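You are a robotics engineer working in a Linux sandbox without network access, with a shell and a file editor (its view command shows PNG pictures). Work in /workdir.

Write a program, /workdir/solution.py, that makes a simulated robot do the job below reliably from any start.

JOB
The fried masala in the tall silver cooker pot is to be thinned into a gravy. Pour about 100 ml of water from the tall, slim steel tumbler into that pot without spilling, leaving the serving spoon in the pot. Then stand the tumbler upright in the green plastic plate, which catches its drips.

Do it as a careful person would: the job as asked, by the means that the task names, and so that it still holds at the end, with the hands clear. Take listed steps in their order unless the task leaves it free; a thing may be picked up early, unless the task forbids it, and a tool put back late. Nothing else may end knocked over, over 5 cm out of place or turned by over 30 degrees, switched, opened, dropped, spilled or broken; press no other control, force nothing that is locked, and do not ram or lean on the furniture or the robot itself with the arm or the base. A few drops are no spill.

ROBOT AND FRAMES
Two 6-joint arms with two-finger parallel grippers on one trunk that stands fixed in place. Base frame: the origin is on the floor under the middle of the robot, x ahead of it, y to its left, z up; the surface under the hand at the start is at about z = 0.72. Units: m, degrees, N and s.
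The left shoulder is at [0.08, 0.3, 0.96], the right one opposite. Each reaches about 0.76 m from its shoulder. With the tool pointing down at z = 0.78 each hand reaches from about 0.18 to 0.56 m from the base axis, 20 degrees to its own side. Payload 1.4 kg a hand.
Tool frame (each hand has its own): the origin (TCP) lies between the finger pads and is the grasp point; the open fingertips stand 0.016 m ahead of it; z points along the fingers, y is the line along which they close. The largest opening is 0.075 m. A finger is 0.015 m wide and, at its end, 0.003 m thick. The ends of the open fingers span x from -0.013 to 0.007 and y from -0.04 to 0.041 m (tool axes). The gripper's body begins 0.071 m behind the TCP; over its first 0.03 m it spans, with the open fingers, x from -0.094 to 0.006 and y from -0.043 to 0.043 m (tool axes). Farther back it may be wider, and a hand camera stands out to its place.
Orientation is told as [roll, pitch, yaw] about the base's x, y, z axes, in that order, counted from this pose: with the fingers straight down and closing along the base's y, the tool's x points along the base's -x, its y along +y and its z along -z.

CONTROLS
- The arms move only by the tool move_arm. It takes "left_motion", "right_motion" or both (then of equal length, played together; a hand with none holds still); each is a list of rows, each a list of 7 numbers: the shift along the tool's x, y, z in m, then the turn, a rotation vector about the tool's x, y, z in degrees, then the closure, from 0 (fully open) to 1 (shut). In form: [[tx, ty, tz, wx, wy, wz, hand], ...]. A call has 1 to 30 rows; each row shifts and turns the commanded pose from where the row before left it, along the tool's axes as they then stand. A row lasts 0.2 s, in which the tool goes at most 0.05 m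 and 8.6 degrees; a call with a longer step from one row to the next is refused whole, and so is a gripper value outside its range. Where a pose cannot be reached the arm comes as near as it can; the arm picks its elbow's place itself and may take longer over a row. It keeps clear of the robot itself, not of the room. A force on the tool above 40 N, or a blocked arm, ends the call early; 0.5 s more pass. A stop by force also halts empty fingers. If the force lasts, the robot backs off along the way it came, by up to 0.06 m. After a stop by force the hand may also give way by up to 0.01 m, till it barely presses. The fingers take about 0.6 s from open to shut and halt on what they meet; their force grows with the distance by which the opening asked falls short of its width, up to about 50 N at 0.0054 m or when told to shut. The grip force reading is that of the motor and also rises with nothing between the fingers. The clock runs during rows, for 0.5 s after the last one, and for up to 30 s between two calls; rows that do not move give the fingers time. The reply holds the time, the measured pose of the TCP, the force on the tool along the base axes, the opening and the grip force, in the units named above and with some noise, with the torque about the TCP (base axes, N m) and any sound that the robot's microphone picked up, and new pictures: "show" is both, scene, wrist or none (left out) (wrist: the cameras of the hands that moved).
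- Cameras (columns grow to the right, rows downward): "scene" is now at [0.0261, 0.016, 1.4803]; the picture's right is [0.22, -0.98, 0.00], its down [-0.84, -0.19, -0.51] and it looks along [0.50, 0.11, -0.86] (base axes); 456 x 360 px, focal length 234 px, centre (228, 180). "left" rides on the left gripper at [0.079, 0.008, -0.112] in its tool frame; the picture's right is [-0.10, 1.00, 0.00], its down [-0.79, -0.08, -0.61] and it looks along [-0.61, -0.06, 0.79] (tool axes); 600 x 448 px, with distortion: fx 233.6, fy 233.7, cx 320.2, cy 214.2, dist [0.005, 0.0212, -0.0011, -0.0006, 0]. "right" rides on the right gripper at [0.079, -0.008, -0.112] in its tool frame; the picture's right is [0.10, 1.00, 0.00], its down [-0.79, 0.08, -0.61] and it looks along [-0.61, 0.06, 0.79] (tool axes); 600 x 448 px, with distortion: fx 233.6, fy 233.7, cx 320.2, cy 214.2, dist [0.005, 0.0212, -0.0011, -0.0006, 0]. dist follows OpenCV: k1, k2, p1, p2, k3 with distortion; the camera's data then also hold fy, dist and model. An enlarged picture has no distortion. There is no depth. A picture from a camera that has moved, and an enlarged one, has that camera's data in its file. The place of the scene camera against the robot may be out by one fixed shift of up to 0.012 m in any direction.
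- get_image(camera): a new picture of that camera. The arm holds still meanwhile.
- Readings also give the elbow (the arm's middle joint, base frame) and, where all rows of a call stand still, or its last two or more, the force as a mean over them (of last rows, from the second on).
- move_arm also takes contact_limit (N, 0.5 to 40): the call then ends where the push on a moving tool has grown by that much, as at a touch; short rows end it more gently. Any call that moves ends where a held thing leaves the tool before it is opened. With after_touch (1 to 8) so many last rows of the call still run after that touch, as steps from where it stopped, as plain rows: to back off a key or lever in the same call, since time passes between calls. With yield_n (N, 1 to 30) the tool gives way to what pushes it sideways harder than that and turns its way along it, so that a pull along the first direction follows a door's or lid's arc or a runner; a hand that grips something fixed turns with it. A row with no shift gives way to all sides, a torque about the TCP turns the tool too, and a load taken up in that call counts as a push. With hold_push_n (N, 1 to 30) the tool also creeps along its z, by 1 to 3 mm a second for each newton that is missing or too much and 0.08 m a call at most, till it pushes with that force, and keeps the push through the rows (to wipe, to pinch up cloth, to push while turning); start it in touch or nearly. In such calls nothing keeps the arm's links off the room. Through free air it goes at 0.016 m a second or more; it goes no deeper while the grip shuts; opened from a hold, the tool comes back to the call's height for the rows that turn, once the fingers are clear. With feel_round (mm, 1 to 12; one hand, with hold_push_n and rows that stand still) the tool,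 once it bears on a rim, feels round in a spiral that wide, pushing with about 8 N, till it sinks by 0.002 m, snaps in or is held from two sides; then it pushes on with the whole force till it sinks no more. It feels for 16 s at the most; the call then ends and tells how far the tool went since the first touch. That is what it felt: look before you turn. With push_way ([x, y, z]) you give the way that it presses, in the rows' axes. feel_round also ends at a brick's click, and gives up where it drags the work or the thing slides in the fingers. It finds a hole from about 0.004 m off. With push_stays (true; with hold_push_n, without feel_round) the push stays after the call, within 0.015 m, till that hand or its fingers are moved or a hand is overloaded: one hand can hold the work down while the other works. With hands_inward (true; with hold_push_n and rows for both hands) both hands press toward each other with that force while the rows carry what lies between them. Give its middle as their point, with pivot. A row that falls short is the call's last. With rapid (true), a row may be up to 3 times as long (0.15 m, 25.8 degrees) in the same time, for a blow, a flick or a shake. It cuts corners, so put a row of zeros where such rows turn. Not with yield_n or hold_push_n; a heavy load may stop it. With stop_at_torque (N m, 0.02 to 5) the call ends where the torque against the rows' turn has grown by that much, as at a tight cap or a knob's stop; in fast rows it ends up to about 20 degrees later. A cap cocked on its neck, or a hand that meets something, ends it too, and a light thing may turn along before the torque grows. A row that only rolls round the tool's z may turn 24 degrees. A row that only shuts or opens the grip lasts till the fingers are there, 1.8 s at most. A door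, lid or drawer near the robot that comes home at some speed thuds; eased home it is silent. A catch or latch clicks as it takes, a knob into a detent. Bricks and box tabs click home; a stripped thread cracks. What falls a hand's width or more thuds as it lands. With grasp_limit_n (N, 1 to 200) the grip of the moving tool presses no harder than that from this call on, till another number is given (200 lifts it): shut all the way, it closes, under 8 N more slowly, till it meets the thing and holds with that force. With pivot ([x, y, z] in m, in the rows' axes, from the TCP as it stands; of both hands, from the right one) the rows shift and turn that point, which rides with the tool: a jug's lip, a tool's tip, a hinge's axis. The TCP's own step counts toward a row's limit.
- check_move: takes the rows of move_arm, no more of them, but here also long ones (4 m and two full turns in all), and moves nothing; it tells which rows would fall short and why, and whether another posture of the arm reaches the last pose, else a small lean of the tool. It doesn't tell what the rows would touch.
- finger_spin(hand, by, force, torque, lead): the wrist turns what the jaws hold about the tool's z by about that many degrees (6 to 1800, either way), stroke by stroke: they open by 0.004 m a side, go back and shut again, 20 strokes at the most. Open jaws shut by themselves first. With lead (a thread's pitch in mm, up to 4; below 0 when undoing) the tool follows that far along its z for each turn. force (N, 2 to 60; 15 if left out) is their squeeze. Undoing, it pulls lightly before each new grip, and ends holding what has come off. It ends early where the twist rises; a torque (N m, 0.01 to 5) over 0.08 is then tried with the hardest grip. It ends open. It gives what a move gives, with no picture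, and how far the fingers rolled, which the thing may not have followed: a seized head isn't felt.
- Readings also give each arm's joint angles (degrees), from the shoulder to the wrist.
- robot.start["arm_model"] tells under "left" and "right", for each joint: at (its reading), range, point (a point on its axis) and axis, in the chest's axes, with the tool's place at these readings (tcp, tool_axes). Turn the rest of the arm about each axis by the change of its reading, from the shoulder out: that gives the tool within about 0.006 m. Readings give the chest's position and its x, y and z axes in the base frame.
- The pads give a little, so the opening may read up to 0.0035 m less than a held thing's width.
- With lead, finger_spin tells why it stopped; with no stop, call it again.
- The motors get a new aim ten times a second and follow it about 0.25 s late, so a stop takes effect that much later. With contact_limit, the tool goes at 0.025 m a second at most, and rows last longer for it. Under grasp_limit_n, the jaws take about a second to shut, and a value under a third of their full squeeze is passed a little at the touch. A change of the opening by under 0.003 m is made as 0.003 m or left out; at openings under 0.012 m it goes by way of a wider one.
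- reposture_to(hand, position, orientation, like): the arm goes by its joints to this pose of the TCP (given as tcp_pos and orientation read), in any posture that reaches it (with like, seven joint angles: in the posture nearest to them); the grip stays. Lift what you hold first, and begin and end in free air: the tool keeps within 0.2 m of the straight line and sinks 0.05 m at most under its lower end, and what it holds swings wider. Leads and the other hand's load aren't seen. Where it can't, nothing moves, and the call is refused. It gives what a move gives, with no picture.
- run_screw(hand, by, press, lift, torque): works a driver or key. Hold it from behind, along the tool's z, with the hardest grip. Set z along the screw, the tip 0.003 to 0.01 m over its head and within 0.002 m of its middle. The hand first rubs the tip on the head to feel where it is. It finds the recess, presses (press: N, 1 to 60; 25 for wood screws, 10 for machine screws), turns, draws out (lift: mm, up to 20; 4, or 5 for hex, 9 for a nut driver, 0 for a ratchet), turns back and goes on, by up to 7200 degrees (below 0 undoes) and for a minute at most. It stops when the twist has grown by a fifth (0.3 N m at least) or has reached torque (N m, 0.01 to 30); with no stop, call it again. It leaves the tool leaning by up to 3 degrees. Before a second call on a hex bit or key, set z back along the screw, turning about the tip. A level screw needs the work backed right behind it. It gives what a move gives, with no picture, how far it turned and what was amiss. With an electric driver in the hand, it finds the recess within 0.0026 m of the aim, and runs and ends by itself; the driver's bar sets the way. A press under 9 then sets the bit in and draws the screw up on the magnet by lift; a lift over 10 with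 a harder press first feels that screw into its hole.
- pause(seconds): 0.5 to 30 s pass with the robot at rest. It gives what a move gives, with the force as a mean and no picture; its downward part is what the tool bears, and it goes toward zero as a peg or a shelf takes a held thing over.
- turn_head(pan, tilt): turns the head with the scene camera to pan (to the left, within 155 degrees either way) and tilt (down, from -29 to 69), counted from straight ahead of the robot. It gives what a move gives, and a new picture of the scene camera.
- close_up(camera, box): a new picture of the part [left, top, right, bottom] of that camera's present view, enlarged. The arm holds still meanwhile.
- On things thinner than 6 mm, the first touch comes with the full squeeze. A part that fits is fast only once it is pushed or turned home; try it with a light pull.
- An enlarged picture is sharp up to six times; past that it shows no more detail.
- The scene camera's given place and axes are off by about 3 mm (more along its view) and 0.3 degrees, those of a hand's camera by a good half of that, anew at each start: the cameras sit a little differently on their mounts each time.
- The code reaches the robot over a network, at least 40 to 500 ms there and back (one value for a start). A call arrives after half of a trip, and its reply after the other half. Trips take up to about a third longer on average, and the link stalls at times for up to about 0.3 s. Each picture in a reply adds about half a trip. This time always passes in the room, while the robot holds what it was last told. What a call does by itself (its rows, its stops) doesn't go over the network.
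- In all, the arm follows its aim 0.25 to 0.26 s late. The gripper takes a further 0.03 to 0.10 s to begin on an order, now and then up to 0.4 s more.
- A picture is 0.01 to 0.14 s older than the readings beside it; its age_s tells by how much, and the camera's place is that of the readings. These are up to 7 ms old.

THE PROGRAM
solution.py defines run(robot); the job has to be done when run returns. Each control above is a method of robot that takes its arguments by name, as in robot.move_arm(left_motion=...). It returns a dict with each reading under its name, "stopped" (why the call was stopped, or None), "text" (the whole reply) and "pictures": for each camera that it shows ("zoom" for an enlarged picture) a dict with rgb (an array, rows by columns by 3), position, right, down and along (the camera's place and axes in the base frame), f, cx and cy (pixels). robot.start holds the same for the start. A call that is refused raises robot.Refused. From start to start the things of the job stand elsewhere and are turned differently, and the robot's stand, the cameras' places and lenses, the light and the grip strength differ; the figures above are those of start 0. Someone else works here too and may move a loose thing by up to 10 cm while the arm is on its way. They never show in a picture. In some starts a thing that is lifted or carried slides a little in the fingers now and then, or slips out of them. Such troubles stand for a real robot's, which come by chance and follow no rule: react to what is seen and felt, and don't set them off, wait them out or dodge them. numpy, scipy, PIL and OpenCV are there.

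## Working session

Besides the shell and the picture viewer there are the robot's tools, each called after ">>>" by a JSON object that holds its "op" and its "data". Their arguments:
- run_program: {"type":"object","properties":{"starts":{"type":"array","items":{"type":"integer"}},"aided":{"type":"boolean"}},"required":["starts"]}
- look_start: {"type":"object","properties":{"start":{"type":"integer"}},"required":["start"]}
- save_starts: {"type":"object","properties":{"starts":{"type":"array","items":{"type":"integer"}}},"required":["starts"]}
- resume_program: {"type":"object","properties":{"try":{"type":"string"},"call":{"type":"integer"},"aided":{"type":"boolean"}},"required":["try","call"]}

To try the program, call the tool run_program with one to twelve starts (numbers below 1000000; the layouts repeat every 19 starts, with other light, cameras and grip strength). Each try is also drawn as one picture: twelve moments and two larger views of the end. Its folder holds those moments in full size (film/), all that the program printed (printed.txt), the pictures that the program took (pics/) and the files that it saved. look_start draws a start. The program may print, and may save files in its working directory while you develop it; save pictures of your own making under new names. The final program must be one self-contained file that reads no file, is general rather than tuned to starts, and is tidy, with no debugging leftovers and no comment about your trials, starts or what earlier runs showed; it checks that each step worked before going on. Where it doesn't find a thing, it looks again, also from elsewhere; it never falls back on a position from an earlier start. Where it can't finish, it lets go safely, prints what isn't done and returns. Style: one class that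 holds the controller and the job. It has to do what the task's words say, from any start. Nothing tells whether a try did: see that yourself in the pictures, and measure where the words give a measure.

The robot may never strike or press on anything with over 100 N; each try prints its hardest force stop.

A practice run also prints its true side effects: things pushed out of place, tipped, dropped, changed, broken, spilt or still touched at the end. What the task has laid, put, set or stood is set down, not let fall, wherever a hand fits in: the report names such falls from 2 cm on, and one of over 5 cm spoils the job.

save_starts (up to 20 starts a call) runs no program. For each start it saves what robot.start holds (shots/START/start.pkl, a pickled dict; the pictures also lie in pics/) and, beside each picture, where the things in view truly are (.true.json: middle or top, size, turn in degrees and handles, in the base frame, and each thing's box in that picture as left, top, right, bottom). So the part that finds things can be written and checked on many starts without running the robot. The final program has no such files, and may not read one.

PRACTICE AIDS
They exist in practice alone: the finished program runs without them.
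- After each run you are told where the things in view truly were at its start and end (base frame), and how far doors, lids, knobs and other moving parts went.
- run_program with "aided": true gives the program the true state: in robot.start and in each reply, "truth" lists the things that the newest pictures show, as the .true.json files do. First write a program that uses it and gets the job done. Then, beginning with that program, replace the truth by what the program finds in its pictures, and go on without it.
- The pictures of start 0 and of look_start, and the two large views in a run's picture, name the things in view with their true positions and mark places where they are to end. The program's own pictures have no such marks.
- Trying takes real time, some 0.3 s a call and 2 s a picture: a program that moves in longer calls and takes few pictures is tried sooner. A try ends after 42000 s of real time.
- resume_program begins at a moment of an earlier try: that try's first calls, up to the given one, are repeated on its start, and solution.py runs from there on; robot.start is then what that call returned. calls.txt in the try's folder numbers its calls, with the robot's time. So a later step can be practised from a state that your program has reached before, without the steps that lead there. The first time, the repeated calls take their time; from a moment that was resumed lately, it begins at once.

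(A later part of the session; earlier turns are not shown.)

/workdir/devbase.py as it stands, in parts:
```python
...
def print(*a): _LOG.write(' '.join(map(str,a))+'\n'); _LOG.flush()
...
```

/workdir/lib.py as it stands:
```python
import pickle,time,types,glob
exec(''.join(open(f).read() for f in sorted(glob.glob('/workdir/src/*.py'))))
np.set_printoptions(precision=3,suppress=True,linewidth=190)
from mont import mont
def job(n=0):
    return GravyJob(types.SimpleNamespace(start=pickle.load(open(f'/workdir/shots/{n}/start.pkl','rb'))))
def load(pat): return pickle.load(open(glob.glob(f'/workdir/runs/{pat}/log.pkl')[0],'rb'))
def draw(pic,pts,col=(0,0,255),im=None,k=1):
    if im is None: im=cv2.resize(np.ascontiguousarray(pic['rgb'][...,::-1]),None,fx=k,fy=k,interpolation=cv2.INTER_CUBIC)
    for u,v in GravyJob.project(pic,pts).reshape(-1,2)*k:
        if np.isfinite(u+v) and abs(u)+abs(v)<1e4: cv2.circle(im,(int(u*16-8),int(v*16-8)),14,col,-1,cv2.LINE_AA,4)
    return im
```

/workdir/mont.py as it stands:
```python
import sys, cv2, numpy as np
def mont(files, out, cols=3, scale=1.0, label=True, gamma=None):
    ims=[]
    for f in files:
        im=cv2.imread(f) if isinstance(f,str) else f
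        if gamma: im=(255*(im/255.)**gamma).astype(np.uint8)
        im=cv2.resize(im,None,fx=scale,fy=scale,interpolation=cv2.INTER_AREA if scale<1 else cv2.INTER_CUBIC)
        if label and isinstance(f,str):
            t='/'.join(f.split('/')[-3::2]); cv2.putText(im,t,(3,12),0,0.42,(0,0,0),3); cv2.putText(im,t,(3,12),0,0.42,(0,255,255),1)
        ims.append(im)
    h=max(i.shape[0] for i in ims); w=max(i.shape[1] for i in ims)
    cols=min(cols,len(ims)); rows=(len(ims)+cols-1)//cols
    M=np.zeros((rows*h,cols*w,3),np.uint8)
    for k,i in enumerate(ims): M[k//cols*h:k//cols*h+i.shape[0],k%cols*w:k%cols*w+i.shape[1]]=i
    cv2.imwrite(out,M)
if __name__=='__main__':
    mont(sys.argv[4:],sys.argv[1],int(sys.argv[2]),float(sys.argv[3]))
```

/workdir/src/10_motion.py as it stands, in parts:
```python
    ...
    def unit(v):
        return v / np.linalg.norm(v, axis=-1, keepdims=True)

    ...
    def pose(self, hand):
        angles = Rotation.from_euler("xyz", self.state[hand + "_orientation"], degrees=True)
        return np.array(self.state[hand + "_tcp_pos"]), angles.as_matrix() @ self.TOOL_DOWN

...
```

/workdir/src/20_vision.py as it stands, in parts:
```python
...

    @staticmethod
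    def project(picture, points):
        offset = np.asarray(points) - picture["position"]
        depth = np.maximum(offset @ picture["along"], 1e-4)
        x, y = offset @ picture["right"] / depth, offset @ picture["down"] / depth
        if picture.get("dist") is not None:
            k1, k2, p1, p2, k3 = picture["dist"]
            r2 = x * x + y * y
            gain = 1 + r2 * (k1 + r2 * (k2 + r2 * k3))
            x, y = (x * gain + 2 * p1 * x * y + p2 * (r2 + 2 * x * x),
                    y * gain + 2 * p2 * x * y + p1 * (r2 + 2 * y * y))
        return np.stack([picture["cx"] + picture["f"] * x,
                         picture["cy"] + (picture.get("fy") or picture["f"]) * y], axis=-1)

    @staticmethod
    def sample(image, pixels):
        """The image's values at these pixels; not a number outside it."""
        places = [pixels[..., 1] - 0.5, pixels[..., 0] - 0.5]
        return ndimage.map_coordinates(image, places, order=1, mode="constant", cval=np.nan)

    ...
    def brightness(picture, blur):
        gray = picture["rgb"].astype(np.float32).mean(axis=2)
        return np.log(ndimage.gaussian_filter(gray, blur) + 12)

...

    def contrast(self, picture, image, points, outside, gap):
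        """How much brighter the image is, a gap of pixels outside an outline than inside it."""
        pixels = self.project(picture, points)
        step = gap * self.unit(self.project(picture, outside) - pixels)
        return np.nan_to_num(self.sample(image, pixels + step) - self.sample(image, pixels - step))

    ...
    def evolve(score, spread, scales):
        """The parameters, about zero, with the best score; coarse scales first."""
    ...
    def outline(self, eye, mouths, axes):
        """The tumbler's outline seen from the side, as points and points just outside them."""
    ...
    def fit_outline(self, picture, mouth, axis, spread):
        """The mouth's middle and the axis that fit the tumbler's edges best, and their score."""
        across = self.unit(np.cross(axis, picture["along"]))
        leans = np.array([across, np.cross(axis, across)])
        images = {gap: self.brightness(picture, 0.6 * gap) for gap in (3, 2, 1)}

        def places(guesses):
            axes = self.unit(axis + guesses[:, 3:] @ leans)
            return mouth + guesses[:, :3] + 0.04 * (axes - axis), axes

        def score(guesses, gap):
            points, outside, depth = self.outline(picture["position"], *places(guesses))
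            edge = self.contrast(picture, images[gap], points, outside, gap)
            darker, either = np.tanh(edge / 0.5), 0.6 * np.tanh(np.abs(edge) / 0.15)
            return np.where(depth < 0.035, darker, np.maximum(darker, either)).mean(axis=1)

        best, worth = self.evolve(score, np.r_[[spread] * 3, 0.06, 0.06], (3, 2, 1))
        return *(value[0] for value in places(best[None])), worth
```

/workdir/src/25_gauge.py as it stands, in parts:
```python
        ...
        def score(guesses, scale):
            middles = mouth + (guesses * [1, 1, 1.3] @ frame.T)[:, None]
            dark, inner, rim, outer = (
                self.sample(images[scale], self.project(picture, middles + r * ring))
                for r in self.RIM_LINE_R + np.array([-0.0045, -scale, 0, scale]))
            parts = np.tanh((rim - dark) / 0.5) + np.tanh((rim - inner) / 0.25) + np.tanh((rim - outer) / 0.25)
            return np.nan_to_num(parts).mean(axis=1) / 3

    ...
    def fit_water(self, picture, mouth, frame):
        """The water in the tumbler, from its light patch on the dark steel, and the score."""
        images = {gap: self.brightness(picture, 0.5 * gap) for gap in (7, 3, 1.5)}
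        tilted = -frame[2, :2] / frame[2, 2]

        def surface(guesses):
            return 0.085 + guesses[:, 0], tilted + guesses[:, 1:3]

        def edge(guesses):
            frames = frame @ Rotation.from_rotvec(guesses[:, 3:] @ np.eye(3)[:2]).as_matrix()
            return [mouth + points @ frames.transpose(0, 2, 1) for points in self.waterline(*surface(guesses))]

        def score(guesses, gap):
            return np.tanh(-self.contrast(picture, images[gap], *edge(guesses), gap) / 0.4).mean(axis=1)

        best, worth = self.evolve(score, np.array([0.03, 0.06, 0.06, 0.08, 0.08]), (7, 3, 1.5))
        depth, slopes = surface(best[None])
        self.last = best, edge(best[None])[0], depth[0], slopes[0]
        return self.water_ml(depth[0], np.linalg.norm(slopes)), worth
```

```bash
cd /workdir; for s in 1 2 4; do echo == $s; grep -E "^(g[0-9]|top|shift|no watch|STOP|   text|outline|\{'az|  File)" runs/008_start$s/dev.txt | cut -c1-200; done; cat > t7.py <<'EOF'
from lib import *
import sys
ims=[]
for run in sys.argv[2:]:
  for e in load(run):
    if e['cam']=='left' and __import__('re').match(sys.argv[1],e['tag']):
        for k,p in e['pics'].items(): ims.append(p['rgb'][...,::-1])
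mont(ims,'/tmp/m.png',4,0.75)
EOF
python3 t7.py 'g._0.21' 008_start1 008_start2 008_start4
```

```text
== 1
outline d [-4.5 -0.4 -7.6] lean [ 0.9 -2.4 -0.1] score 0.49 tool [-63.7   1.3  51.6] mouth [ 0.6476 -0.0446  0.8404] true [0.64, -0.043, 0.784] 0
outline d [ 0.7 -1.6 -0.2] lean [-0.3 -0.2 -0. ] score 0.51 tool [-71.5  -2.   26.2] mouth [ 0.6486 -0.0468  0.8403] true [0.64, -0.043, 0.784] 0
outline d [13.9  6.2 -2.4] lean [ 5.3  3.  -0.2] score 0.4 tool [-65.    4.4  16.4] mouth [ 0.6624 -0.0406  0.8381] true [0.64, -0.043, 0.784] 0
outline d [-6.2 -5.6  0.6] lean [ 2.6  0.7 -0.1] score 0.43 tool [-50.5  -3.6 -27.9] mouth [ 0.6563 -0.0462  0.8387] true [0.643, -0.043, 0.785] 2
outline d [0.5 2.7 3.6] lean [ 3.3  2.2 -0.1] score 0.35 tool [-55.8   0.  -28.1] mouth [ 0.6565 -0.045   0.8703] true [0.641, -0.043, 0.811] 3
shift [0.0035 0.0005] skew [ 0.9617 -0.1295 -2.4155] held [-0.0557  0.0028 -0.0282] base_z 0.710880256932292
{'azimuth': np.float64(36.485343554519986), 'twist': 15, 'back': 0.0, 'offset': array([-0.0108, -0.0207])}
g0_0.29 read tilt 44.8 44 rim 0.45 [-0.0047 -0.0055  0.0073]
g0_0.16 read tilt 44.8 44 rim 0.68 [-0.0083 -0.002   0.008 ]
g0_0.21 read tilt 44.8 44 rim 0.63 [-0.0052 -0.0036  0.0093]
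top 70.96365055438778 70
g1_0.21 read tilt 44.86 44 rim 0.56 [-0.0045 -0.0021  0.0107]
top 75.56401503776763 75
g2_0.21 read tilt 44.99 44 rim 0.51 [-0.0058 -0.0038  0.0095]
top 79.53983880393758 79
g3_0.29 read tilt 45.2 45 rim 0.36 [-0.0039 -0.0038  0.012 ]
g3_0.16 read tilt 45.15 45 rim 0.64 [-0.0069 -0.0012  0.0103]
g3_0.21 read tilt 45.15 45 rim 0.44 [-0.0038 -0.0022  0.0101]
outline d [1.2 3.5 0.2] lean [0.4 1.3 0. ] score 0.38 tool [-55.7   3.7 -28. ] mouth [ 0.4878 -0.2488  0.8831] true [0.477, -0.246, 0.826] 3
  File "solution.py", line 716, in run
  File "solution.py", line 768, in job
  File "solution.py", line 700, in glide
  File "solution.py", line 209, in glide
== 2
outline d [6.9 7.2 1.1] lean [-1.4  1.5 -0. ] score 0.62 tool [-73.4   8.9  59.4] mouth [ 0.6801 -0.04    0.8491] true [0.678, -0.045, 0.784] 0
outline d [-2.4  0.7  1.1] lean [-2.1 -0.1 -0.1] score 0.6 tool [-69.6   0.3  24. ] mouth [ 0.6774 -0.0391  0.8494] true [0.678, -0.045, 0.784] 0
outline d [-1.4  0.3 -0.3] lean [-0.4 -0.3 -0. ] score 0.52 tool [-59.3   1.1   1. ] mouth [ 0.676  -0.0388  0.8475] true [0.678, -0.045, 0.784] 0
outline d [0.6 3.4 1.1] lean [ 0.4 -0.4  0. ] score 0.55 tool [-54.4   2.9 -19.7] mouth [ 0.6765 -0.0353  0.8472] true [0.678, -0.045, 0.784] 0
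outline d [ 2.3 -2.   1. ] lean [ 1.3 -0.8  0.1] score 0.51 tool [-57.9  -0.2 -17.3] mouth [ 0.6792 -0.0382  0.8785] true [0.677, -0.046, 0.812] 0
shift [0.0068 0.0105] skew [-0.489   3.5539  1.1453] held [-0.0588 -0.0015 -0.0137] base_z 0.7193696937282835
{'azimuth': np.float64(36.49905569320818), 'twist': 15, 'back': 0.0, 'offset': array([-0.0108, -0.0207])}
g0_0.29 read tilt 44.64 44 rim 0.57 [-0.0102 -0.003  -0.0059]
g0_0.16 read tilt 44.67 44 rim 0.53 [-0.0149 -0.0031 -0.006 ]
g0_0.21 read tilt 44.67 44 rim 0.56 [-0.0117 -0.003  -0.005 ]
top 70.75515788941442 70
g1_0.21 read tilt 45.01 44 rim 0.5 [-0.0107 -0.0011 -0.0038]
top 75.5473845588772 75
g2_0.21 read tilt 44.91 44 rim 0.49 [-0.0112 -0.002  -0.0033]
top 79.50219109525867 79
g3_0.29 read tilt 44.94 44 rim 0.48 [-0.0094 -0.0019 -0.0042]
g3_0.16 read tilt 44.94 44 rim 0.48 [-0.014  -0.002  -0.0043]
g3_0.21 read tilt 44.94 44 rim 0.52 [-0.0111 -0.0023 -0.0032]
outline d [0.4 0.2 0.5] lean [0.4 0.2 0. ] score 0.55 tool [-58.5  -0.5 -17. ] mouth [ 0.4902 -0.1666  0.8921] true [0.483, -0.173, 0.834] 3
== 4
outline d [-9.8 -3.1  1.7] lean [-0.2 -1.5 -0. ] score 0.5 tool [-69.6  -0.1  42.5] mouth [ 0.6481 -0.0916  0.8497] true [0.649, -0.09, 0.784] 0
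outline d [-1.1 -1.8 -0.9] lean [-2.  -1.  -0.1] score 0.56 tool [-67.4  -2.4  25.6] mouth [ 0.647  -0.0936  0.8486] true [0.649, -0.09, 0.784] 0
outline d [ 1.1 -0.9  1.6] lean [0.5 0.5 0. ] score 0.58 tool [-62.3  -2.5   3.7] mouth [ 0.648  -0.0946  0.8489] true [0.649, -0.09, 0.784] 0
outline d [-1.6 -0.4  0. ] lean [-0.5 -0.  -0. ] score 0.52 tool [-52.2   0.6 -21.6] mouth [ 0.6465 -0.0949  0.8477] true [0.649, -0.09, 0.784] 0
outline d [2.8 0.2 1.3] lean [0.2 0.1 0. ] score 0.46 tool [-55.4  -1.1 -19.9] mouth [ 0.6505 -0.0954  0.882 ] true [0.65, -0.092, 0.815] 1
shift [-0.0092 -0.004 ] skew [ 0.6105  2.9179 -1.4801] held [-0.0563  0.0006 -0.0171] base_z 0.719857511176947
{'azimuth': np.float64(36.485343554519986), 'twist': 15, 'back': 0.0, 'offset': array([-0.0108, -0.0207])}
g0_0.29 read tilt 45.14 44 rim 0.64 [ 0.005   0.0014 -0.0031]
g0_0.16 read tilt 45.11 44 rim 0.67 [-0.0007  0.0014 -0.0044]
g0_0.21 read tilt 45.11 44 rim 0.69 [ 0.003   0.0015 -0.0035]
top 71.07162017019826 70
g1_0.21 read tilt 45.08 44 rim 0.64 [ 0.0031  0.0023 -0.0036]
top 75.4237901391183 74
g2_0.21 read tilt 44.96 44 rim 0.56 [ 0.0023  0.0021 -0.0011]
top 79.18099241536642 78
g3_0.29 read tilt 44.9 44 rim 0.52 [ 0.0046  0.002  -0.0013]
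g3_0.16 read tilt 44.93 44 rim 0.66 [-0.0013  0.0015 -0.0021]
g3_0.21 read tilt 44.96 44 rim 0.69 [ 0.0026  0.0014 -0.0011]
outline d [-1.8 -0.8  7.7] lean [-2.  -0.2 -0.1] score 0.48 tool [-62.2  -1.7 -24.1] mouth [ 0.5236 -0.3097  0.8988] true [0.528, -0.307, 0.836] 3
  File "solution.py", line 716, in run
  File "solution.py", line 768, in job
  File "solution.py", line 700, in glide
  File "solution.py", line 209, in glide
```

View /tmp/m.png

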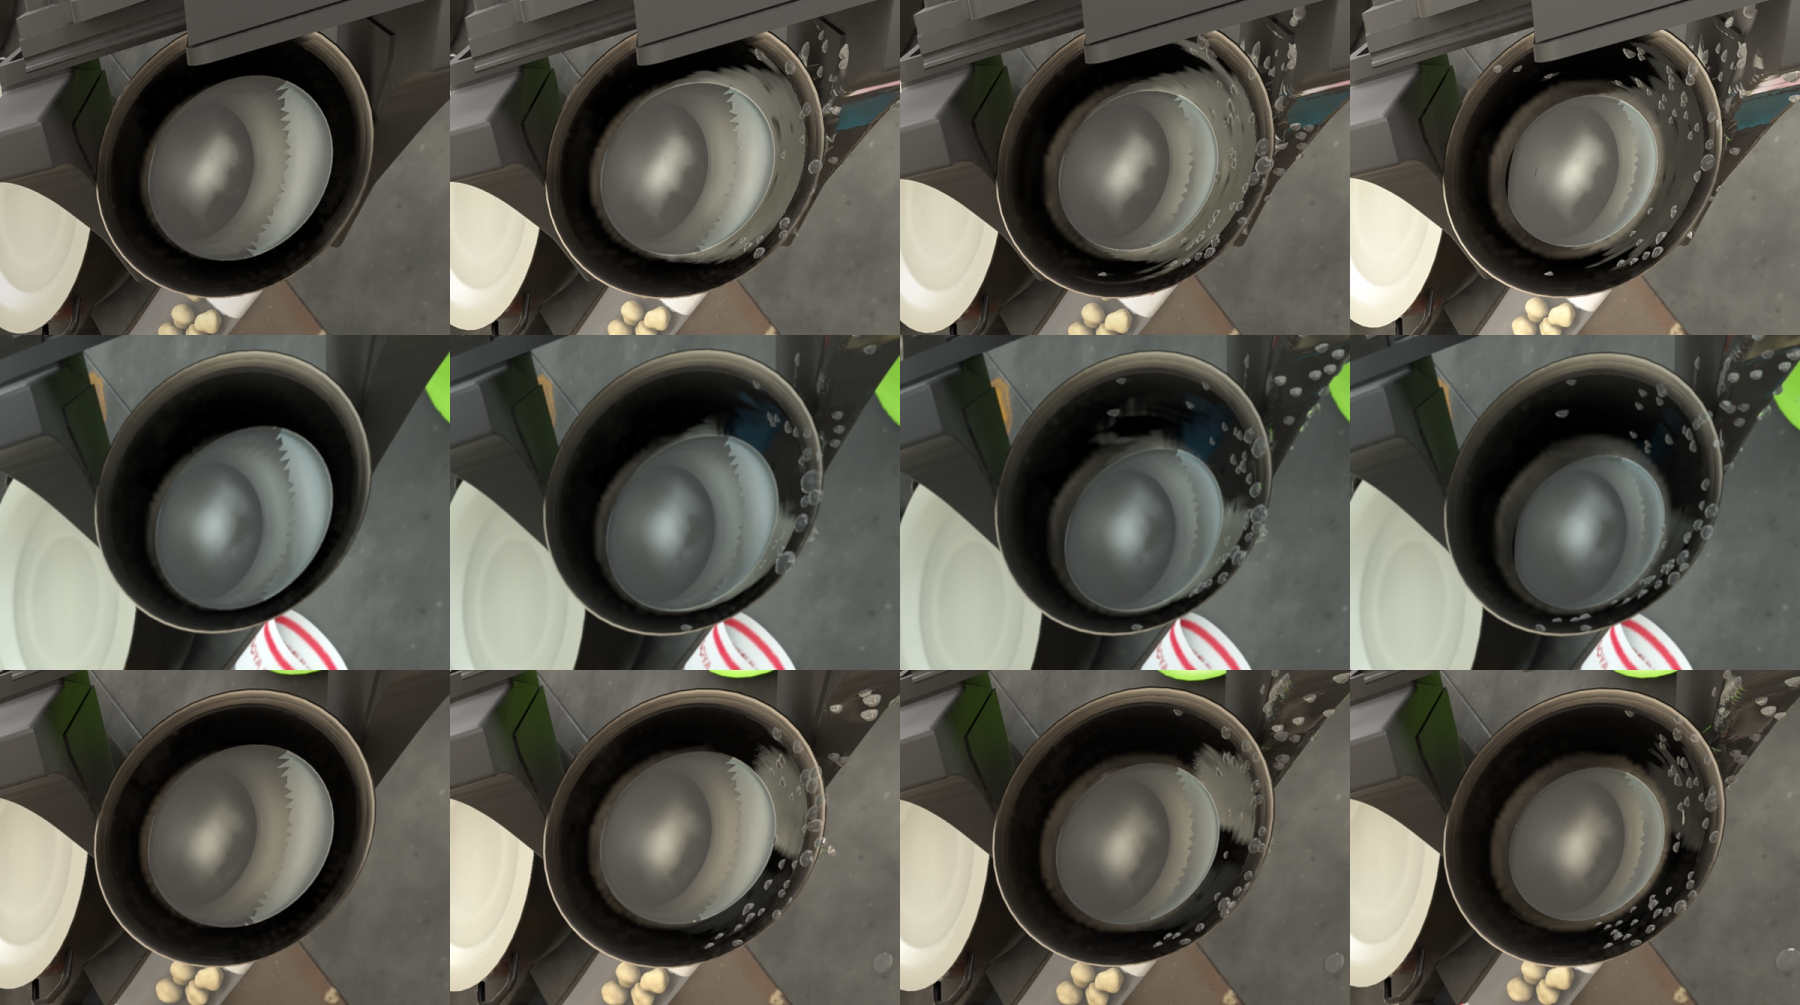

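```bash
cd /workdir; cat > t11.py <<'EOF'
from lib import *
import sys
J=job(); ims=[]
for run in sys.argv[1:]:
  for e in load(run):
    if 'fit' in e:
        pic=e['pics']['right']; m0,u0,sp,m,u,w=e['fit']
        im=draw(pic,J.outline(pic['position'],m[None],u[None])[0],k=2)[0:720,420:860]
        ims.append((255*(im/255.)**0.7).astype(np.uint8))
mont(ims,'/tmp/m.png',6,0.72)
EOF
python3 t11.py 008_start1 008_start4; tail -n 22 runs/008_start1/dev.txt | cut -c1-200 | head -12;  tail -n 22 runs/008_start4/dev.txt | cut -c1-200 | head -12
```

```text
  glide t=154.5 p=[ 0.4983 -0.2535  0.7843] err=[ 2.1 -0.5  7.1] rot=[ 0.1 -1.3 -0.3] dq=[ 0.02 -0.73  0.21 -0.79  0.38 -0.11] q=[ 16.  44. 142. -77. 121.  16.] w=0.059
  glide t=156.0 p=[ 0.5022 -0.2541  0.7842] err=[ 6.  -1.1 11. ] rot=[ 0.2 -2.5 -0.7] dq=[-0.08 -0.41 -0.2  -1.99  0.78 -0.31] q=[ 16.  46. 141. -79. 122.  16.] w=0.058
  glide t=156.9 p=[ 0.5037 -0.2553  0.7841] err=[ 7.5 -2.3 14.9] rot=[ 0.1 -3.2 -1. ] dq=[-0.18 -0.7  -0.19 -2.51  1.08 -0.61] q=[ 16.  47. 141. -80. 122.  16.] w=0.058
  glide t=157.9 p=[ 0.5055 -0.256   0.7844] err=[ 9.3 -3.  19.2] rot=[ 0.1 -4.  -1.1] dq=[-0.28 -0.98 -0.07 -3.25  1.18 -0.81] q=[ 16.  48. 140. -82. 122.  16.] w=0.0577
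{'name': 'steel tumbler', 'centre': [0.481, -0.25, 0.79], 'size': [0.066, 0.063, 0.128], 'yaw': 92.0, 'tilt': 4, 'foot_top_z': [0.723, 0.857]}
unloaded t=159.2 p=[ 0.505  -0.2575  0.7851] err=[-0.2 -1.   0.9] rot=[-0.1 -0.2 -0.1] dq=[-0.2 -0.1  0.2 -0.3 -0.1 -0.1] q=[ 15.  47. 141. -82. 122.  16.] w=0.0577
open t=160.8 p=[ 0.5049 -0.2572  0.785 ] err=[-0.3 -0.7  0.8] rot=[-0.1 -0.2 -0.1] dq=[-0.1 -0.1  0.2 -0.3  0.  -0.1] q=[ 16.  47. 141. -82. 122.  16.] w=0.0749
{'name': 'steel tumbler', 'centre': [0.482, -0.246, 0.788], 'size': [0.066, 0.063, 0.128], 'yaw': 91.0, 'tilt': 0, 'foot_top_z': [0.724, 0.853]}
Traceback (most recent call last):
  File "solution.py", line 716, in run
    try: job(J)
         ~~~^^^
{'name': 'steel tumbler', 'centre': [0.535, -0.306, 0.79], 'size': [0.066, 0.063, 0.128], 'yaw': 179.0, 'tilt': 4, 'foot_top_z': [0.723, 0.856]}
unloaded t=182.8 p=[ 0.534  -0.305   0.7861] err=[ 0.  -0.1  0.4] rot=[-0.  -0.1 -0.1] dq=[ 0.  -0.1  0.  -0.1  0.1  0. ] q=[ -1.  46. 137. -76.  89.   2.] w=0.0573
open t=184.7 p=[ 0.5343 -0.3047  0.7863] err=[0.3 0.2 0.6] rot=[-0.  -0.1 -0.1] dq=[ 0.  -0.1  0.  -0.1  0.1  0. ] q=[ -1.  46. 137. -76.  89.   2.] w=0.0749
{'name': 'steel tumbler', 'centre': [0.54, -0.305, 0.788], 'size': [0.066, 0.063, 0.128], 'yaw': 179.0, 'tilt': 0, 'foot_top_z': [0.724, 0.852]}
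Traceback (most recent call last):
  File "solution.py", line 716, in run
    try: job(J)
         ~~~^^^
```

View /tmp/m.png

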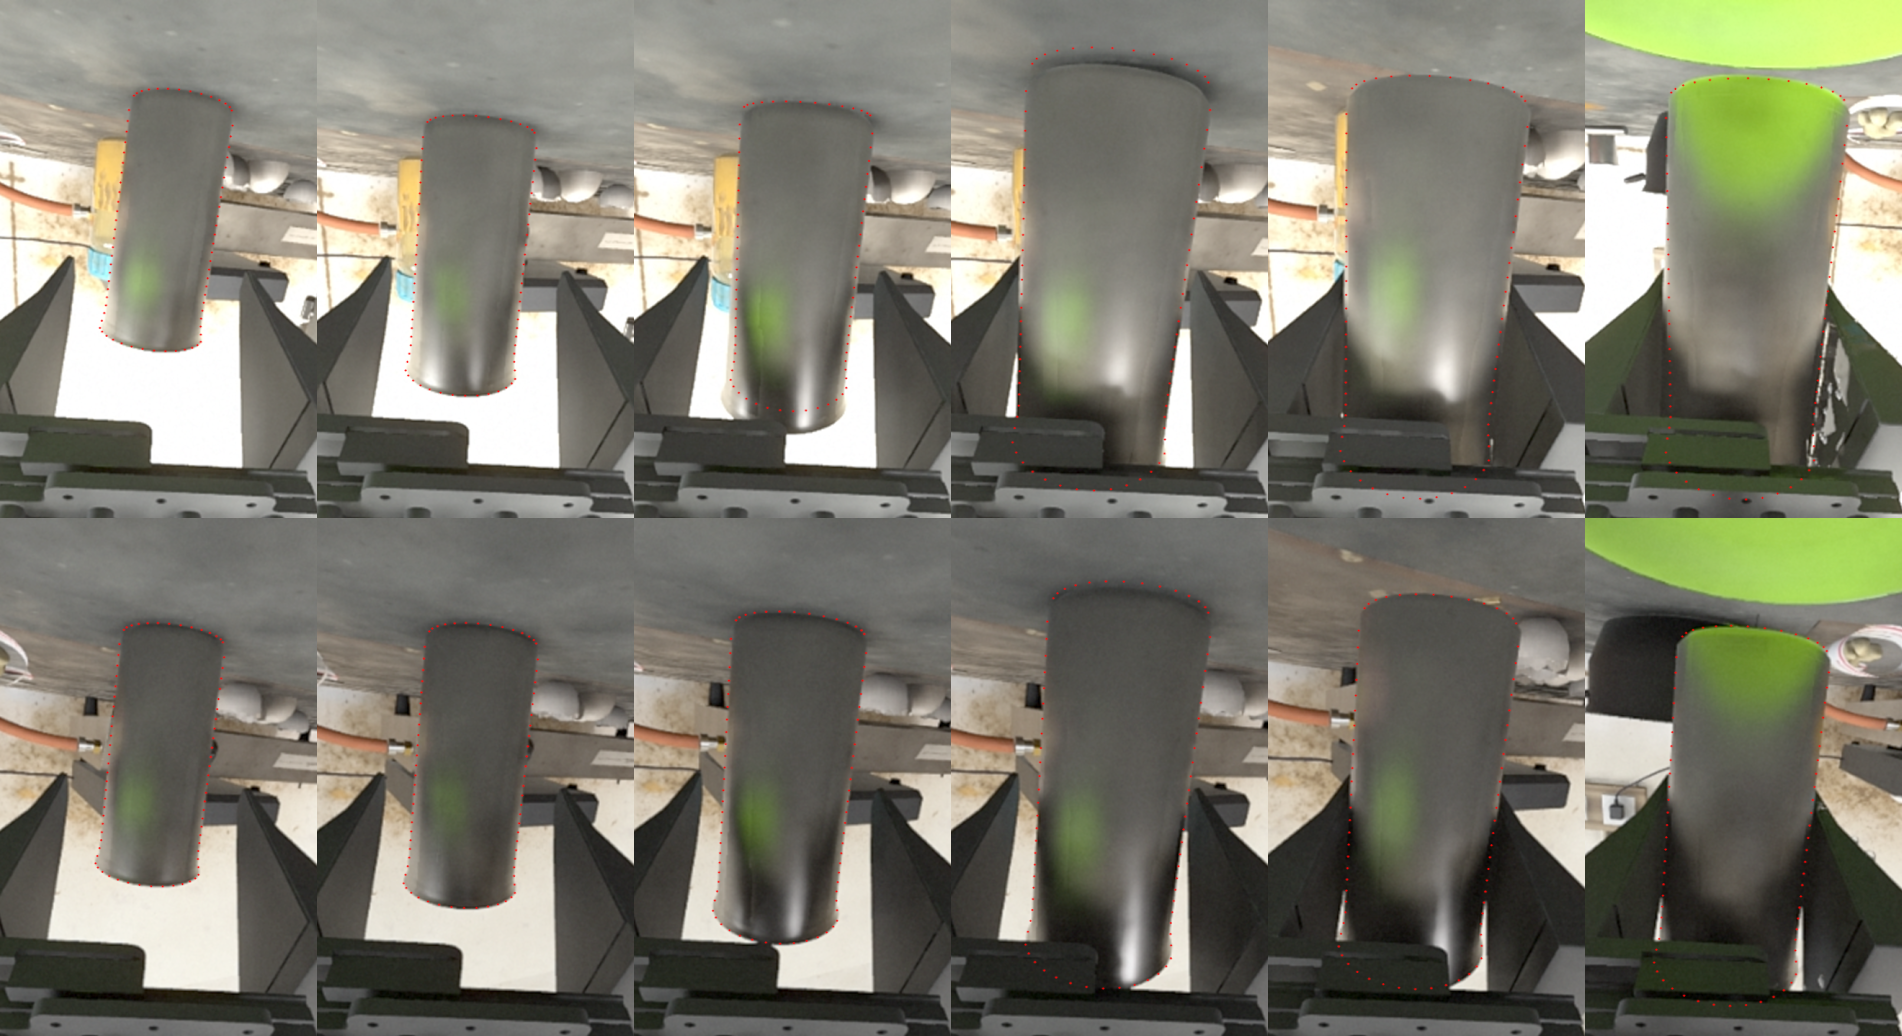

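```bash
cd /workdir; for s in 008_start1 008_start2 008_start4 007_start3; do echo == $s; grep -E "^  (glide|settle)" runs/$s/dev.txt | sed -E 's/.* t=([0-9.]+) .* w=([0-9.]+)/\1:\2/' | tr '\n' ' '; echo; done; grep -n -i -E "slid|slip" runs/008_start4/*.txt | head; python3 - <<'EOF'
from lib import *
for run in ('008_start4','008_start1','008_start2'):
  print(run)
  for e in load(run):
    t=[t for t in e['truth'] or [] if t['name']=='steel tumbler']
    if t and e['held'] is not None and e['tag'][:1]!='w':
        J=job(); J.state=e['read']; p,R=J.pose('right')
        print(e['tag'],e['read']['time'],(R.T@(np.array(t[0]['centre'])-p)*1000).round(1),e['read']['right_gripper_width'],e['read']['right_grasp_force'],t[0]['tilt'])
EOF
```

```text
== 008_start1
13.9:0.0749 15.9:0.0749 18.1:0.0749 20.0:0.0749 22.2:0.0749 24.1:0.0749 26.9:0.0749 28.8:0.0749 34.6:0.0603 37.5:0.0603 43.4:0.0601 45.3:0.0601 65.9:0.0601 69.5:0.0601 77.3:0.0601 78.3:0.0601 83.4:0.0601 88.6:0.0601 96.9:0.0601 97.8:0.0601 102.9:0.0601 109.5:0.0601 118.1:0.0601 118.1:0.0601 139.7:0.0601 146.6:0.0593 147.6:0.0593 150.6:0.0593 151.5:0.0593 152.5:0.0593 153.5:0.0593 154.5:0.059 156.0:0.058 156.9:0.058 157.9:0.0577 
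== 008_start2
15.3:0.0749 16.3:0.0749 19.1:0.0749 19.1:0.0749 21.5:0.0749 21.5:0.0749 23.9:0.0749 25.0:0.0749 31.1:0.0601 34.2:0.0601 41.0:0.0601 41.0:0.0601 63.6:0.0601 67.3:0.0601 75.5:0.0601 76.5:0.0601 82.1:0.0601 87.4:0.0601 96.0:0.0601 98.1:0.0601 103.6:0.0601 110.3:0.0601 119.2:0.0601 121.4:0.0601 144.5:0.0598 148.2:0.0598 149.3:0.0598 152.7:0.0598 153.8:0.0598 154.8:0.0598 155.9:0.0598 157.0:0.0598 158.1:0.0598 159.1:0.0598 160.2:0.0598 168.9:0.0749 
== 008_start4
17.2:0.0749 19.8:0.0749 22.5:0.0749 22.5:0.0749 25.3:0.0749 25.3:0.0749 28.2:0.0749 29.5:0.0749 36.5:0.0582 40.1:0.0582 46.6:0.0582 49.1:0.0582 74.4:0.0582 78.3:0.0582 87.3:0.0582 88.5:0.0582 95.1:0.0579 100.6:0.0579 109.8:0.0579 109.8:0.0579 116.3:0.0579 123.2:0.0579 132.9:0.0579 132.9:0.0579 159.2:0.0579 165.8:0.0573 167.1:0.0573 171.9:0.0573 173.1:0.0573 174.4:0.0573 175.7:0.0573 176.9:0.0573 178.2:0.0573 179.5:0.0573 180.7:0.0573 
== 007_start3
16.3:0.0749 18.7:0.0749 21.5:0.0749 23.8:0.0749 26.5:0.0749 26.5:0.0749 29.2:0.0749 29.2:0.0749 35.5:0.0614 38.9:0.0614 45.5:0.0614 47.9:0.0614 53.6:0.0 60.5:0.0614 63.9:0.0614 71.2:0.0614 73.5:0.0614 79.3:0.0614 84.8:0.0614 92.7:0.0614 95.1:0.0614 106.2:0.0614 113.3:0.0614 114.6:0.0614 118.4:0.0614 119.5:0.0614 120.7:0.0614 121.8:0.0614 123.0:0.0614 124.2:0.0614 125.4:0.0614 126.6:0.0614 136.1:0.0749 
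008_start4
 36.5 [8.  0.1 2. ] 0.0582 32.9 1
 40.1 [7.6 1.2 2.1] 0.0582 33.4 1
 40.1 [7.6 1.2 2.1] 0.0582 33.4 1
g0_0.29 59.5 [3.4 2.2 2.1] 0.0582 34.0 44
g0_0.16 65.2 [3.6 2.5 2.6] 0.0582 33.8 44
g0_0.21 70.4 [4.1 3.  2.8] 0.0582 33.2 44
top0 83.2 [4.8 2.  1.5] 0.0582 33.6 70
g1_0.21 90.9 [3.8 3.4 3.4] 0.0582 33.2 44
top1 105.5 [1.  1.9 2.2] 0.0579 31.3 74
g2_0.21 112.2 [0.9 3.3 2.1] 0.0579 31.4 44
top2 128.1 [1.2 1.2 2.3] 0.0579 31.6 78
g3_0.29 136.8 [0.8 3.1 2.9] 0.0579 31.4 44
g3_0.16 142.7 [0.8 3.1 2.4] 0.0579 31.7 44
g3_0.21 148.0 [1.4 2.1 2.6] 0.0579 31.6 44
plate 159.2 [2.4 0.7 2.9] 0.0579 31.0 2
plate 159.2 [2.4 0.7 2.9] 0.0579 31.0 2
plate 167.1 [-3.9 -0.8 -0.2] 0.0573 33.4 3
plate 167.1 [-2.9 -0.8  0.1] 0.0573 33.4 3
plate 167.1 [-2.9 -0.8  0.1] 0.0573 33.4 3
down 180.7 [-4.6 -0.5 -0.1] 0.0573 33.2 4
down 184.7 [-3.3 -0.2  5. ] 0.0749 0.1 0
008_start1
 34.6 [  4.9   2.3 -19.6] 0.0603 35.1 3
 37.5 [  5.2   3.5 -20.2] 0.0603 34.7 4
 37.5 [  5.2   3.5 -20.2] 0.0603 34.7 4
g0_0.29 54.8 [  1.4  -1.2 -18.1] 0.0601 33.4 44
g0_0.16 59.1 [  1.4  -1.2 -18. ] 0.0601 33.6 44
g0_0.21 63.0 [  0.6  -0.6 -17.3] 0.0601 33.7 44
top0 74.0 [  1.4  -4.8 -19.7] 0.0601 34.1 70
g1_0.21 80.4 [ -0.3   0.4 -16.9] 0.0601 34.0 44
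top1 93.2 [  0.9  -5.4 -19.8] 0.0601 33.8 75
g2_0.21 99.9 [  0.4  -1.3 -17.2] 0.0601 33.8 44
top2 114.0 [  1.2  -6.4 -19.6] 0.0601 33.8 79
g3_0.29 121.6 [ -1.3  -0.3 -16.9] 0.0601 33.8 45
g3_0.16 126.0 [ -1.7  -0.4 -17. ] 0.0601 33.0 45
g3_0.21 129.9 [ -1.4   0.  -17. ] 0.0601 33.9 45
plate 139.7 [  1.5   3.6 -12.8] 0.0601 33.5 1
plate 139.7 [  1.5   3.6 -12.8] 0.0601 33.5 1
plate 147.6 [  1.9  -1.  -21.4] 0.0593 33.9 3
plate 147.6 [  1.9  -1.  -21.4] 0.0593 33.9 3
plate 147.6 [  1.9  -1.  -21.4] 0.0593 33.9 3
down 157.9 [  0.4  -1.6 -25.8] 0.0577 31.6 4
down 160.8 [  3.5   3.4 -25.2] 0.0749 0.6 0
008_start2
 31.1 [ 6.2 -6.3  1.2] 0.0601 36.0 0
 34.2 [ 6.8 -5.   2.2] 0.0601 36.1 1
 34.2 [ 6.8 -5.   2.2] 0.0601 36.1 1
g0_0.29 50.7 [ 7.4  1.8 -6.1] 0.0601 35.7 44
g0_0.16 55.5 [ 7.6  1.9 -6.2] 0.0601 36.3 44
g0_0.21 60.1 [ 7.   2.2 -5.9] 0.0601 36.2 44
top0 72.0 [ 7.3  3.1 -4.6] 0.0601 36.1 70
g1_0.21 78.7 [ 5.5  3.7 -5.4] 0.0601 35.4 44
top1 92.0 [ 7.2  3.3 -3.7] 0.0601 35.5 75
g2_0.21 100.2 [ 4.6  3.1 -6.4] 0.0601 35.5 44
top2 114.9 [ 7.7  3.8 -3.5] 0.0601 35.4 79
g3_0.29 125.0 [ 5.   2.8 -5.4] 0.0601 35.0 44
g3_0.16 129.9 [ 5.   3.1 -5.5] 0.0601 35.0 44
g3_0.21 134.2 [ 5.   3.3 -5.8] 0.0601 35.3 44
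plate 144.5 [ 3.8  3.5 -8.6] 0.0598 35.0 3
plate 144.5 [ 3.8  3.5 -8.6] 0.0598 35.0 3
plate 149.3 [-0.2  4.5 -9.6] 0.0598 35.2 3
plate 149.3 [-0.2  4.5 -9.6] 0.0598 35.2 3
plate 149.3 [-0.2  4.5 -9.6] 0.0598 35.2 3
down 160.2 [ -1.7   4.3 -10.3] 0.0598 34.1 4
down 163.3 [ 0.   3.3 -5.5] 0.0749 0.1 0
end 173.7 [198.  291.8  92.7] 0.0749 0.1 0
```

```bash
cd /workdir; python3 - <<'EOF'
s=open('src/20_vision.py').read()
a=s.index('    def contrast('); b=s.index('    @staticmethod\n    def evolve')
s=s[:a]+'''    @staticmethod
    def edges(picture, blurs):
        """For each blur, arrows across the sharp edges toward their bright side; shading is left out."""
        gray = np.sqrt(picture["rgb"].astype(np.float32).mean(axis=2) + 10)
        fine, coarse = (np.array(np.gradient(ndimage.gaussian_filter(gray, s))[::-1]) for s in (0.8, 2.8))
        way = fine / (np.hypot(*fine) + 1e-6)
        sharp = np.maximum((way * (fine - coarse)).sum(axis=0), 0)
        arrows = way * sharp ** 2 / (sharp ** 2 + (0.03 + 2 * np.median(sharp)) ** 2)
        return {blur: ndimage.gaussian_filter(arrows, (0, blur, blur)) * np.hypot(blur, 1) for blur in blurs}

    def contrast(self, picture, arrows, points, outside):
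        """How clear an edge runs along an outline: about 1 if brighter outside, -1 if inside."""
        pixels = self.project(picture, points)
        outward = self.unit(self.project(picture, outside) - pixels)
        return np.nan_to_num(sum(self.sample(arrows[k], pixels) * outward[..., k] for k in (0, 1)))

'''+s[b:]
s=s.replace('images = {gap: self.brightness(picture, 0.6 * gap) for gap in (3, 2, 1)}','edges = self.edges(picture, (3.0, 1.5, 0.6))')
a=s.index('        def score(guesses, gap):')
s=s[:a]+'''        def score(guesses, blur):
            points, outside, depth = self.outline(picture["position"], *places(guesses))
            edge = self.contrast(picture, edges[blur], points, outside)
            return np.maximum(edge, np.where(depth < 0.02, 0, -0.8) * edge).mean(axis=1)

        best, worth = self.evolve(score, np.r_[[spread] * 3, 0.05, 0.05], edges)
        return *(value[0] for value in places(best[None])), worth
'''
open('src/20_vision.py','w').write(s)
s=open('src/25_gauge.py').read()
s=s.replace('images = {gap: self.brightness(picture, 0.5 * gap) for gap in (7, 3, 1.5)}','edges = self.edges(picture, (6.0, 2.5, 1.0))')
s=s.replace('''        def score(guesses, gap):
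            return np.tanh(-self.contrast(picture, images[gap], *edge(guesses), gap) / 0.4).mean(axis=1)''','''        def score(guesses, blur):
            return -self.contrast(picture, edges[blur], *edge(guesses)).mean(axis=1)''').replace('(7, 3, 1.5))','edges)')
open('src/25_gauge.py','w').write(s)
EOF
cat > t12.py <<'EOF'
from lib import *
import sys
from multiprocessing import Pool
J=job()
def f(a):
    run,k,e=a
    pic=e['pics']['right']; m0,u0,sp,m1,u1,w1=e['fit']; J.state=e['read']; p,R=J.pose('right')
    m,u,w=J.fit_outline(pic,m0,u0,sp)
    t=[t for t in e['truth'] or [] if t['name']=='steel tumbler']
    d=(m-0.064*u-t[0]['centre'])*1000 if t else ''
    im=draw(pic,J.outline(pic['position'],m[None],u[None])[0],k=2)[0:720,420:860]
    return f"{run} {k} {w:.2f} (was {w1:.2f}) change {((m-m1)*1000).round(1)} centre-true {np.round(d,1)} lean {np.degrees(u[:2]).round(1)}",(255*(im/255.)**0.7).astype(np.uint8)
A=[(run,k,e) for run in sys.argv[1:] for k,e in enumerate(x for x in load(run) if 'fit' in x)]
with Pool() as P: out=P.map(f,A)
for t,_ in out: print(t)
mont([i for _,i in out],'/tmp/m.png',6,0.6)
EOF
nproc; python3 t12.py 008_start1 008_start2 008_start4 007_start3 007_start0; python3 - <<'EOF'
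from lib import *
J=job(); ims=[]
E=[e for e in load('008_start1') if 'fit' in e]; G=[e for e in load('008_start1') if e['tag']=='g2_0.21']+[e for e in load('008_start2') if e['tag']=='g3_0.21']
for pic in (E[2]['pics']['right'],E[4]['pics']['right'],G[0]['pics']['zoom'],G[1]['pics']['zoom']):
    a=J.edges(pic,(0.6,))[0.6]; ims.append(np.clip(128+127*np.dstack([a[0],a[1],-a[0]]),0,255).astype(np.uint8))
mont(ims,'/tmp/m2.png',2,1.2)
EOF
```

```text
2
008_start1 0 0.78 (was 0.49) change [11.1  2.8 -3.4] centre-true [ 13.5   2.9 -10.7] lean [ 4.7 -1.5]
008_start1 1 0.68 (was 0.51) change [20.4  3.2 -6.3] centre-true [ 18.5   0.8 -13.1] lean [ 9.4 -1.2]
008_start1 2 0.66 (was 0.40) change [-1.3 -0.6  0.7] centre-true [15.2  1.7 -8.9] lean [5.3 0.1]
008_start1 3 0.68 (was 0.43) change [1.8 1.8 1.9] centre-true [10.  -0.5 -8.2] lean [ 4.5 -0.8]
008_start1 4 0.58 (was 0.35) change [ 3.1 -1.1 -0.7] centre-true [11.2 -2.2 -5. ] lean [ 6.6 -0.8]
008_start1 5 0.64 (was 0.38) change [-0.3 -5.  -0.5] centre-true [12.8 -3.5 -7.2] lean [-2.1 -3.9]
008_start2 0 0.91 (was 0.62) change [0.6 0.2 1.7] centre-true [6.1 3.4 2.9] lean [-3.   1.7]
008_start2 1 0.91 (was 0.60) change [-0.2  0.2 -0.1] centre-true [2.9 4.4 1.5] lean [-3.3  1.5]
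008_start2 2 0.77 (was 0.52) change [-0.4  0.1 -0.3] centre-true [ 2.   5.  -0.6] lean [-4.   1.2]
008_start2 3 0.73 (was 0.55) change [0.1 0.1 0.2] centre-true [ 1.8  8.5 -0.5] lean [-2.9  1.2]
008_start2 4 0.59 (was 0.51) change [-7.4 -4.1  1.2] centre-true [-0.2  5.5  3.8] lean [-4.4 -1.6]
008_start2 5 0.65 (was 0.55) change [-5.7 -7.2  0.7] centre-true [ 7.9  5.9 -4.5] lean [-5.7 -6. ]
008_start4 0 0.76 (was 0.50) change [-1.2 -0.5 -0.1] centre-true [-0.5  0.1  1.7] lean [-1.4 -2. ]
008_start4 1 0.80 (was 0.56) change [-0.6 -0.1  0.2] centre-true [ 0.3 -0.9  0.9] lean [-2.6 -2.5]
008_start4 2 0.83 (was 0.58) change [-0.9 -0.4  0.2] centre-true [ 1.4 -2.   1.2] lean [-3.  -2.7]
008_start4 3 0.73 (was 0.52) change [0.8 0.3 1. ] centre-true [ 1.3 -1.8  0.9] lean [-2.7 -2.6]
008_start4 4 0.58 (was 0.46) change [-6.  -4.   0.5] centre-true [-0.3 -2.1  3.9] lean [-4.7 -4.7]
008_start4 5 0.51 (was 0.48) change [ 1.2  5.8 -1.3] centre-true [ 0.8  1.5 -2.4] lean [-3.6  1.5]
007_start3 0 0.83 (was 0.60) change [-1.2 -0.5 -0.1] centre-true [ 4.9 -2.2 -7.1] lean [-0.8 -1.3]
007_start3 1 0.92 (was 0.63) change [-1.  -0.7 -0. ] centre-true [ 4.5  0.5 -6.2] lean [-1.2 -1.5]
007_start3 2 0.86 (was 0.61) change [-0.2 -0.1  0.2] centre-true [ 4.1  0.8 -5.8] lean [-0.6 -1.2]
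007_start3 3 0.70 (was 0.55) change [-0.5 -0.2 -0.1] centre-true [ 3.5  0.2 -6.3] lean [-0.6 -1.1]
007_start3 4 0.74 (was 0.52) change [-0.3 -0.  -0.2] centre-true [ 5.2  0.1 -4.2] lean [-0.9 -1.2]
007_start3 5 0.81 (was 0.59) change [-0.  -0.1 -0.5] centre-true [ 5.   1.6 -5.4] lean [-1.6 -1.2]
007_start0 0 0.81 (was 0.63) change [-3.  -2.   0.6] centre-true [ 9.6  2.7 -3.3] lean [-3.6  0.8]
007_start0 1 0.87 (was 0.68) change [-0.7 -0.4  0.4] centre-true [ 9.6  3.9 -2.1] lean [-3.5  0.8]
007_start0 2 0.80 (was 0.65) change [-0.6 -0.4 -0.2] centre-true [10.   4.3 -2.1] lean [-3.7  0.5]
007_start0 3 0.69 (was 0.57) change [-0.1  0.1 -0. ] centre-true [ 9.2  3.8 -2.3] lean [-3.1  1. ]
007_start0 4 0.73 (was 0.59) change [0.6 0.1 0. ] centre-true [10.5  3.5 -0.5] lean [-3.1  1. ]
```

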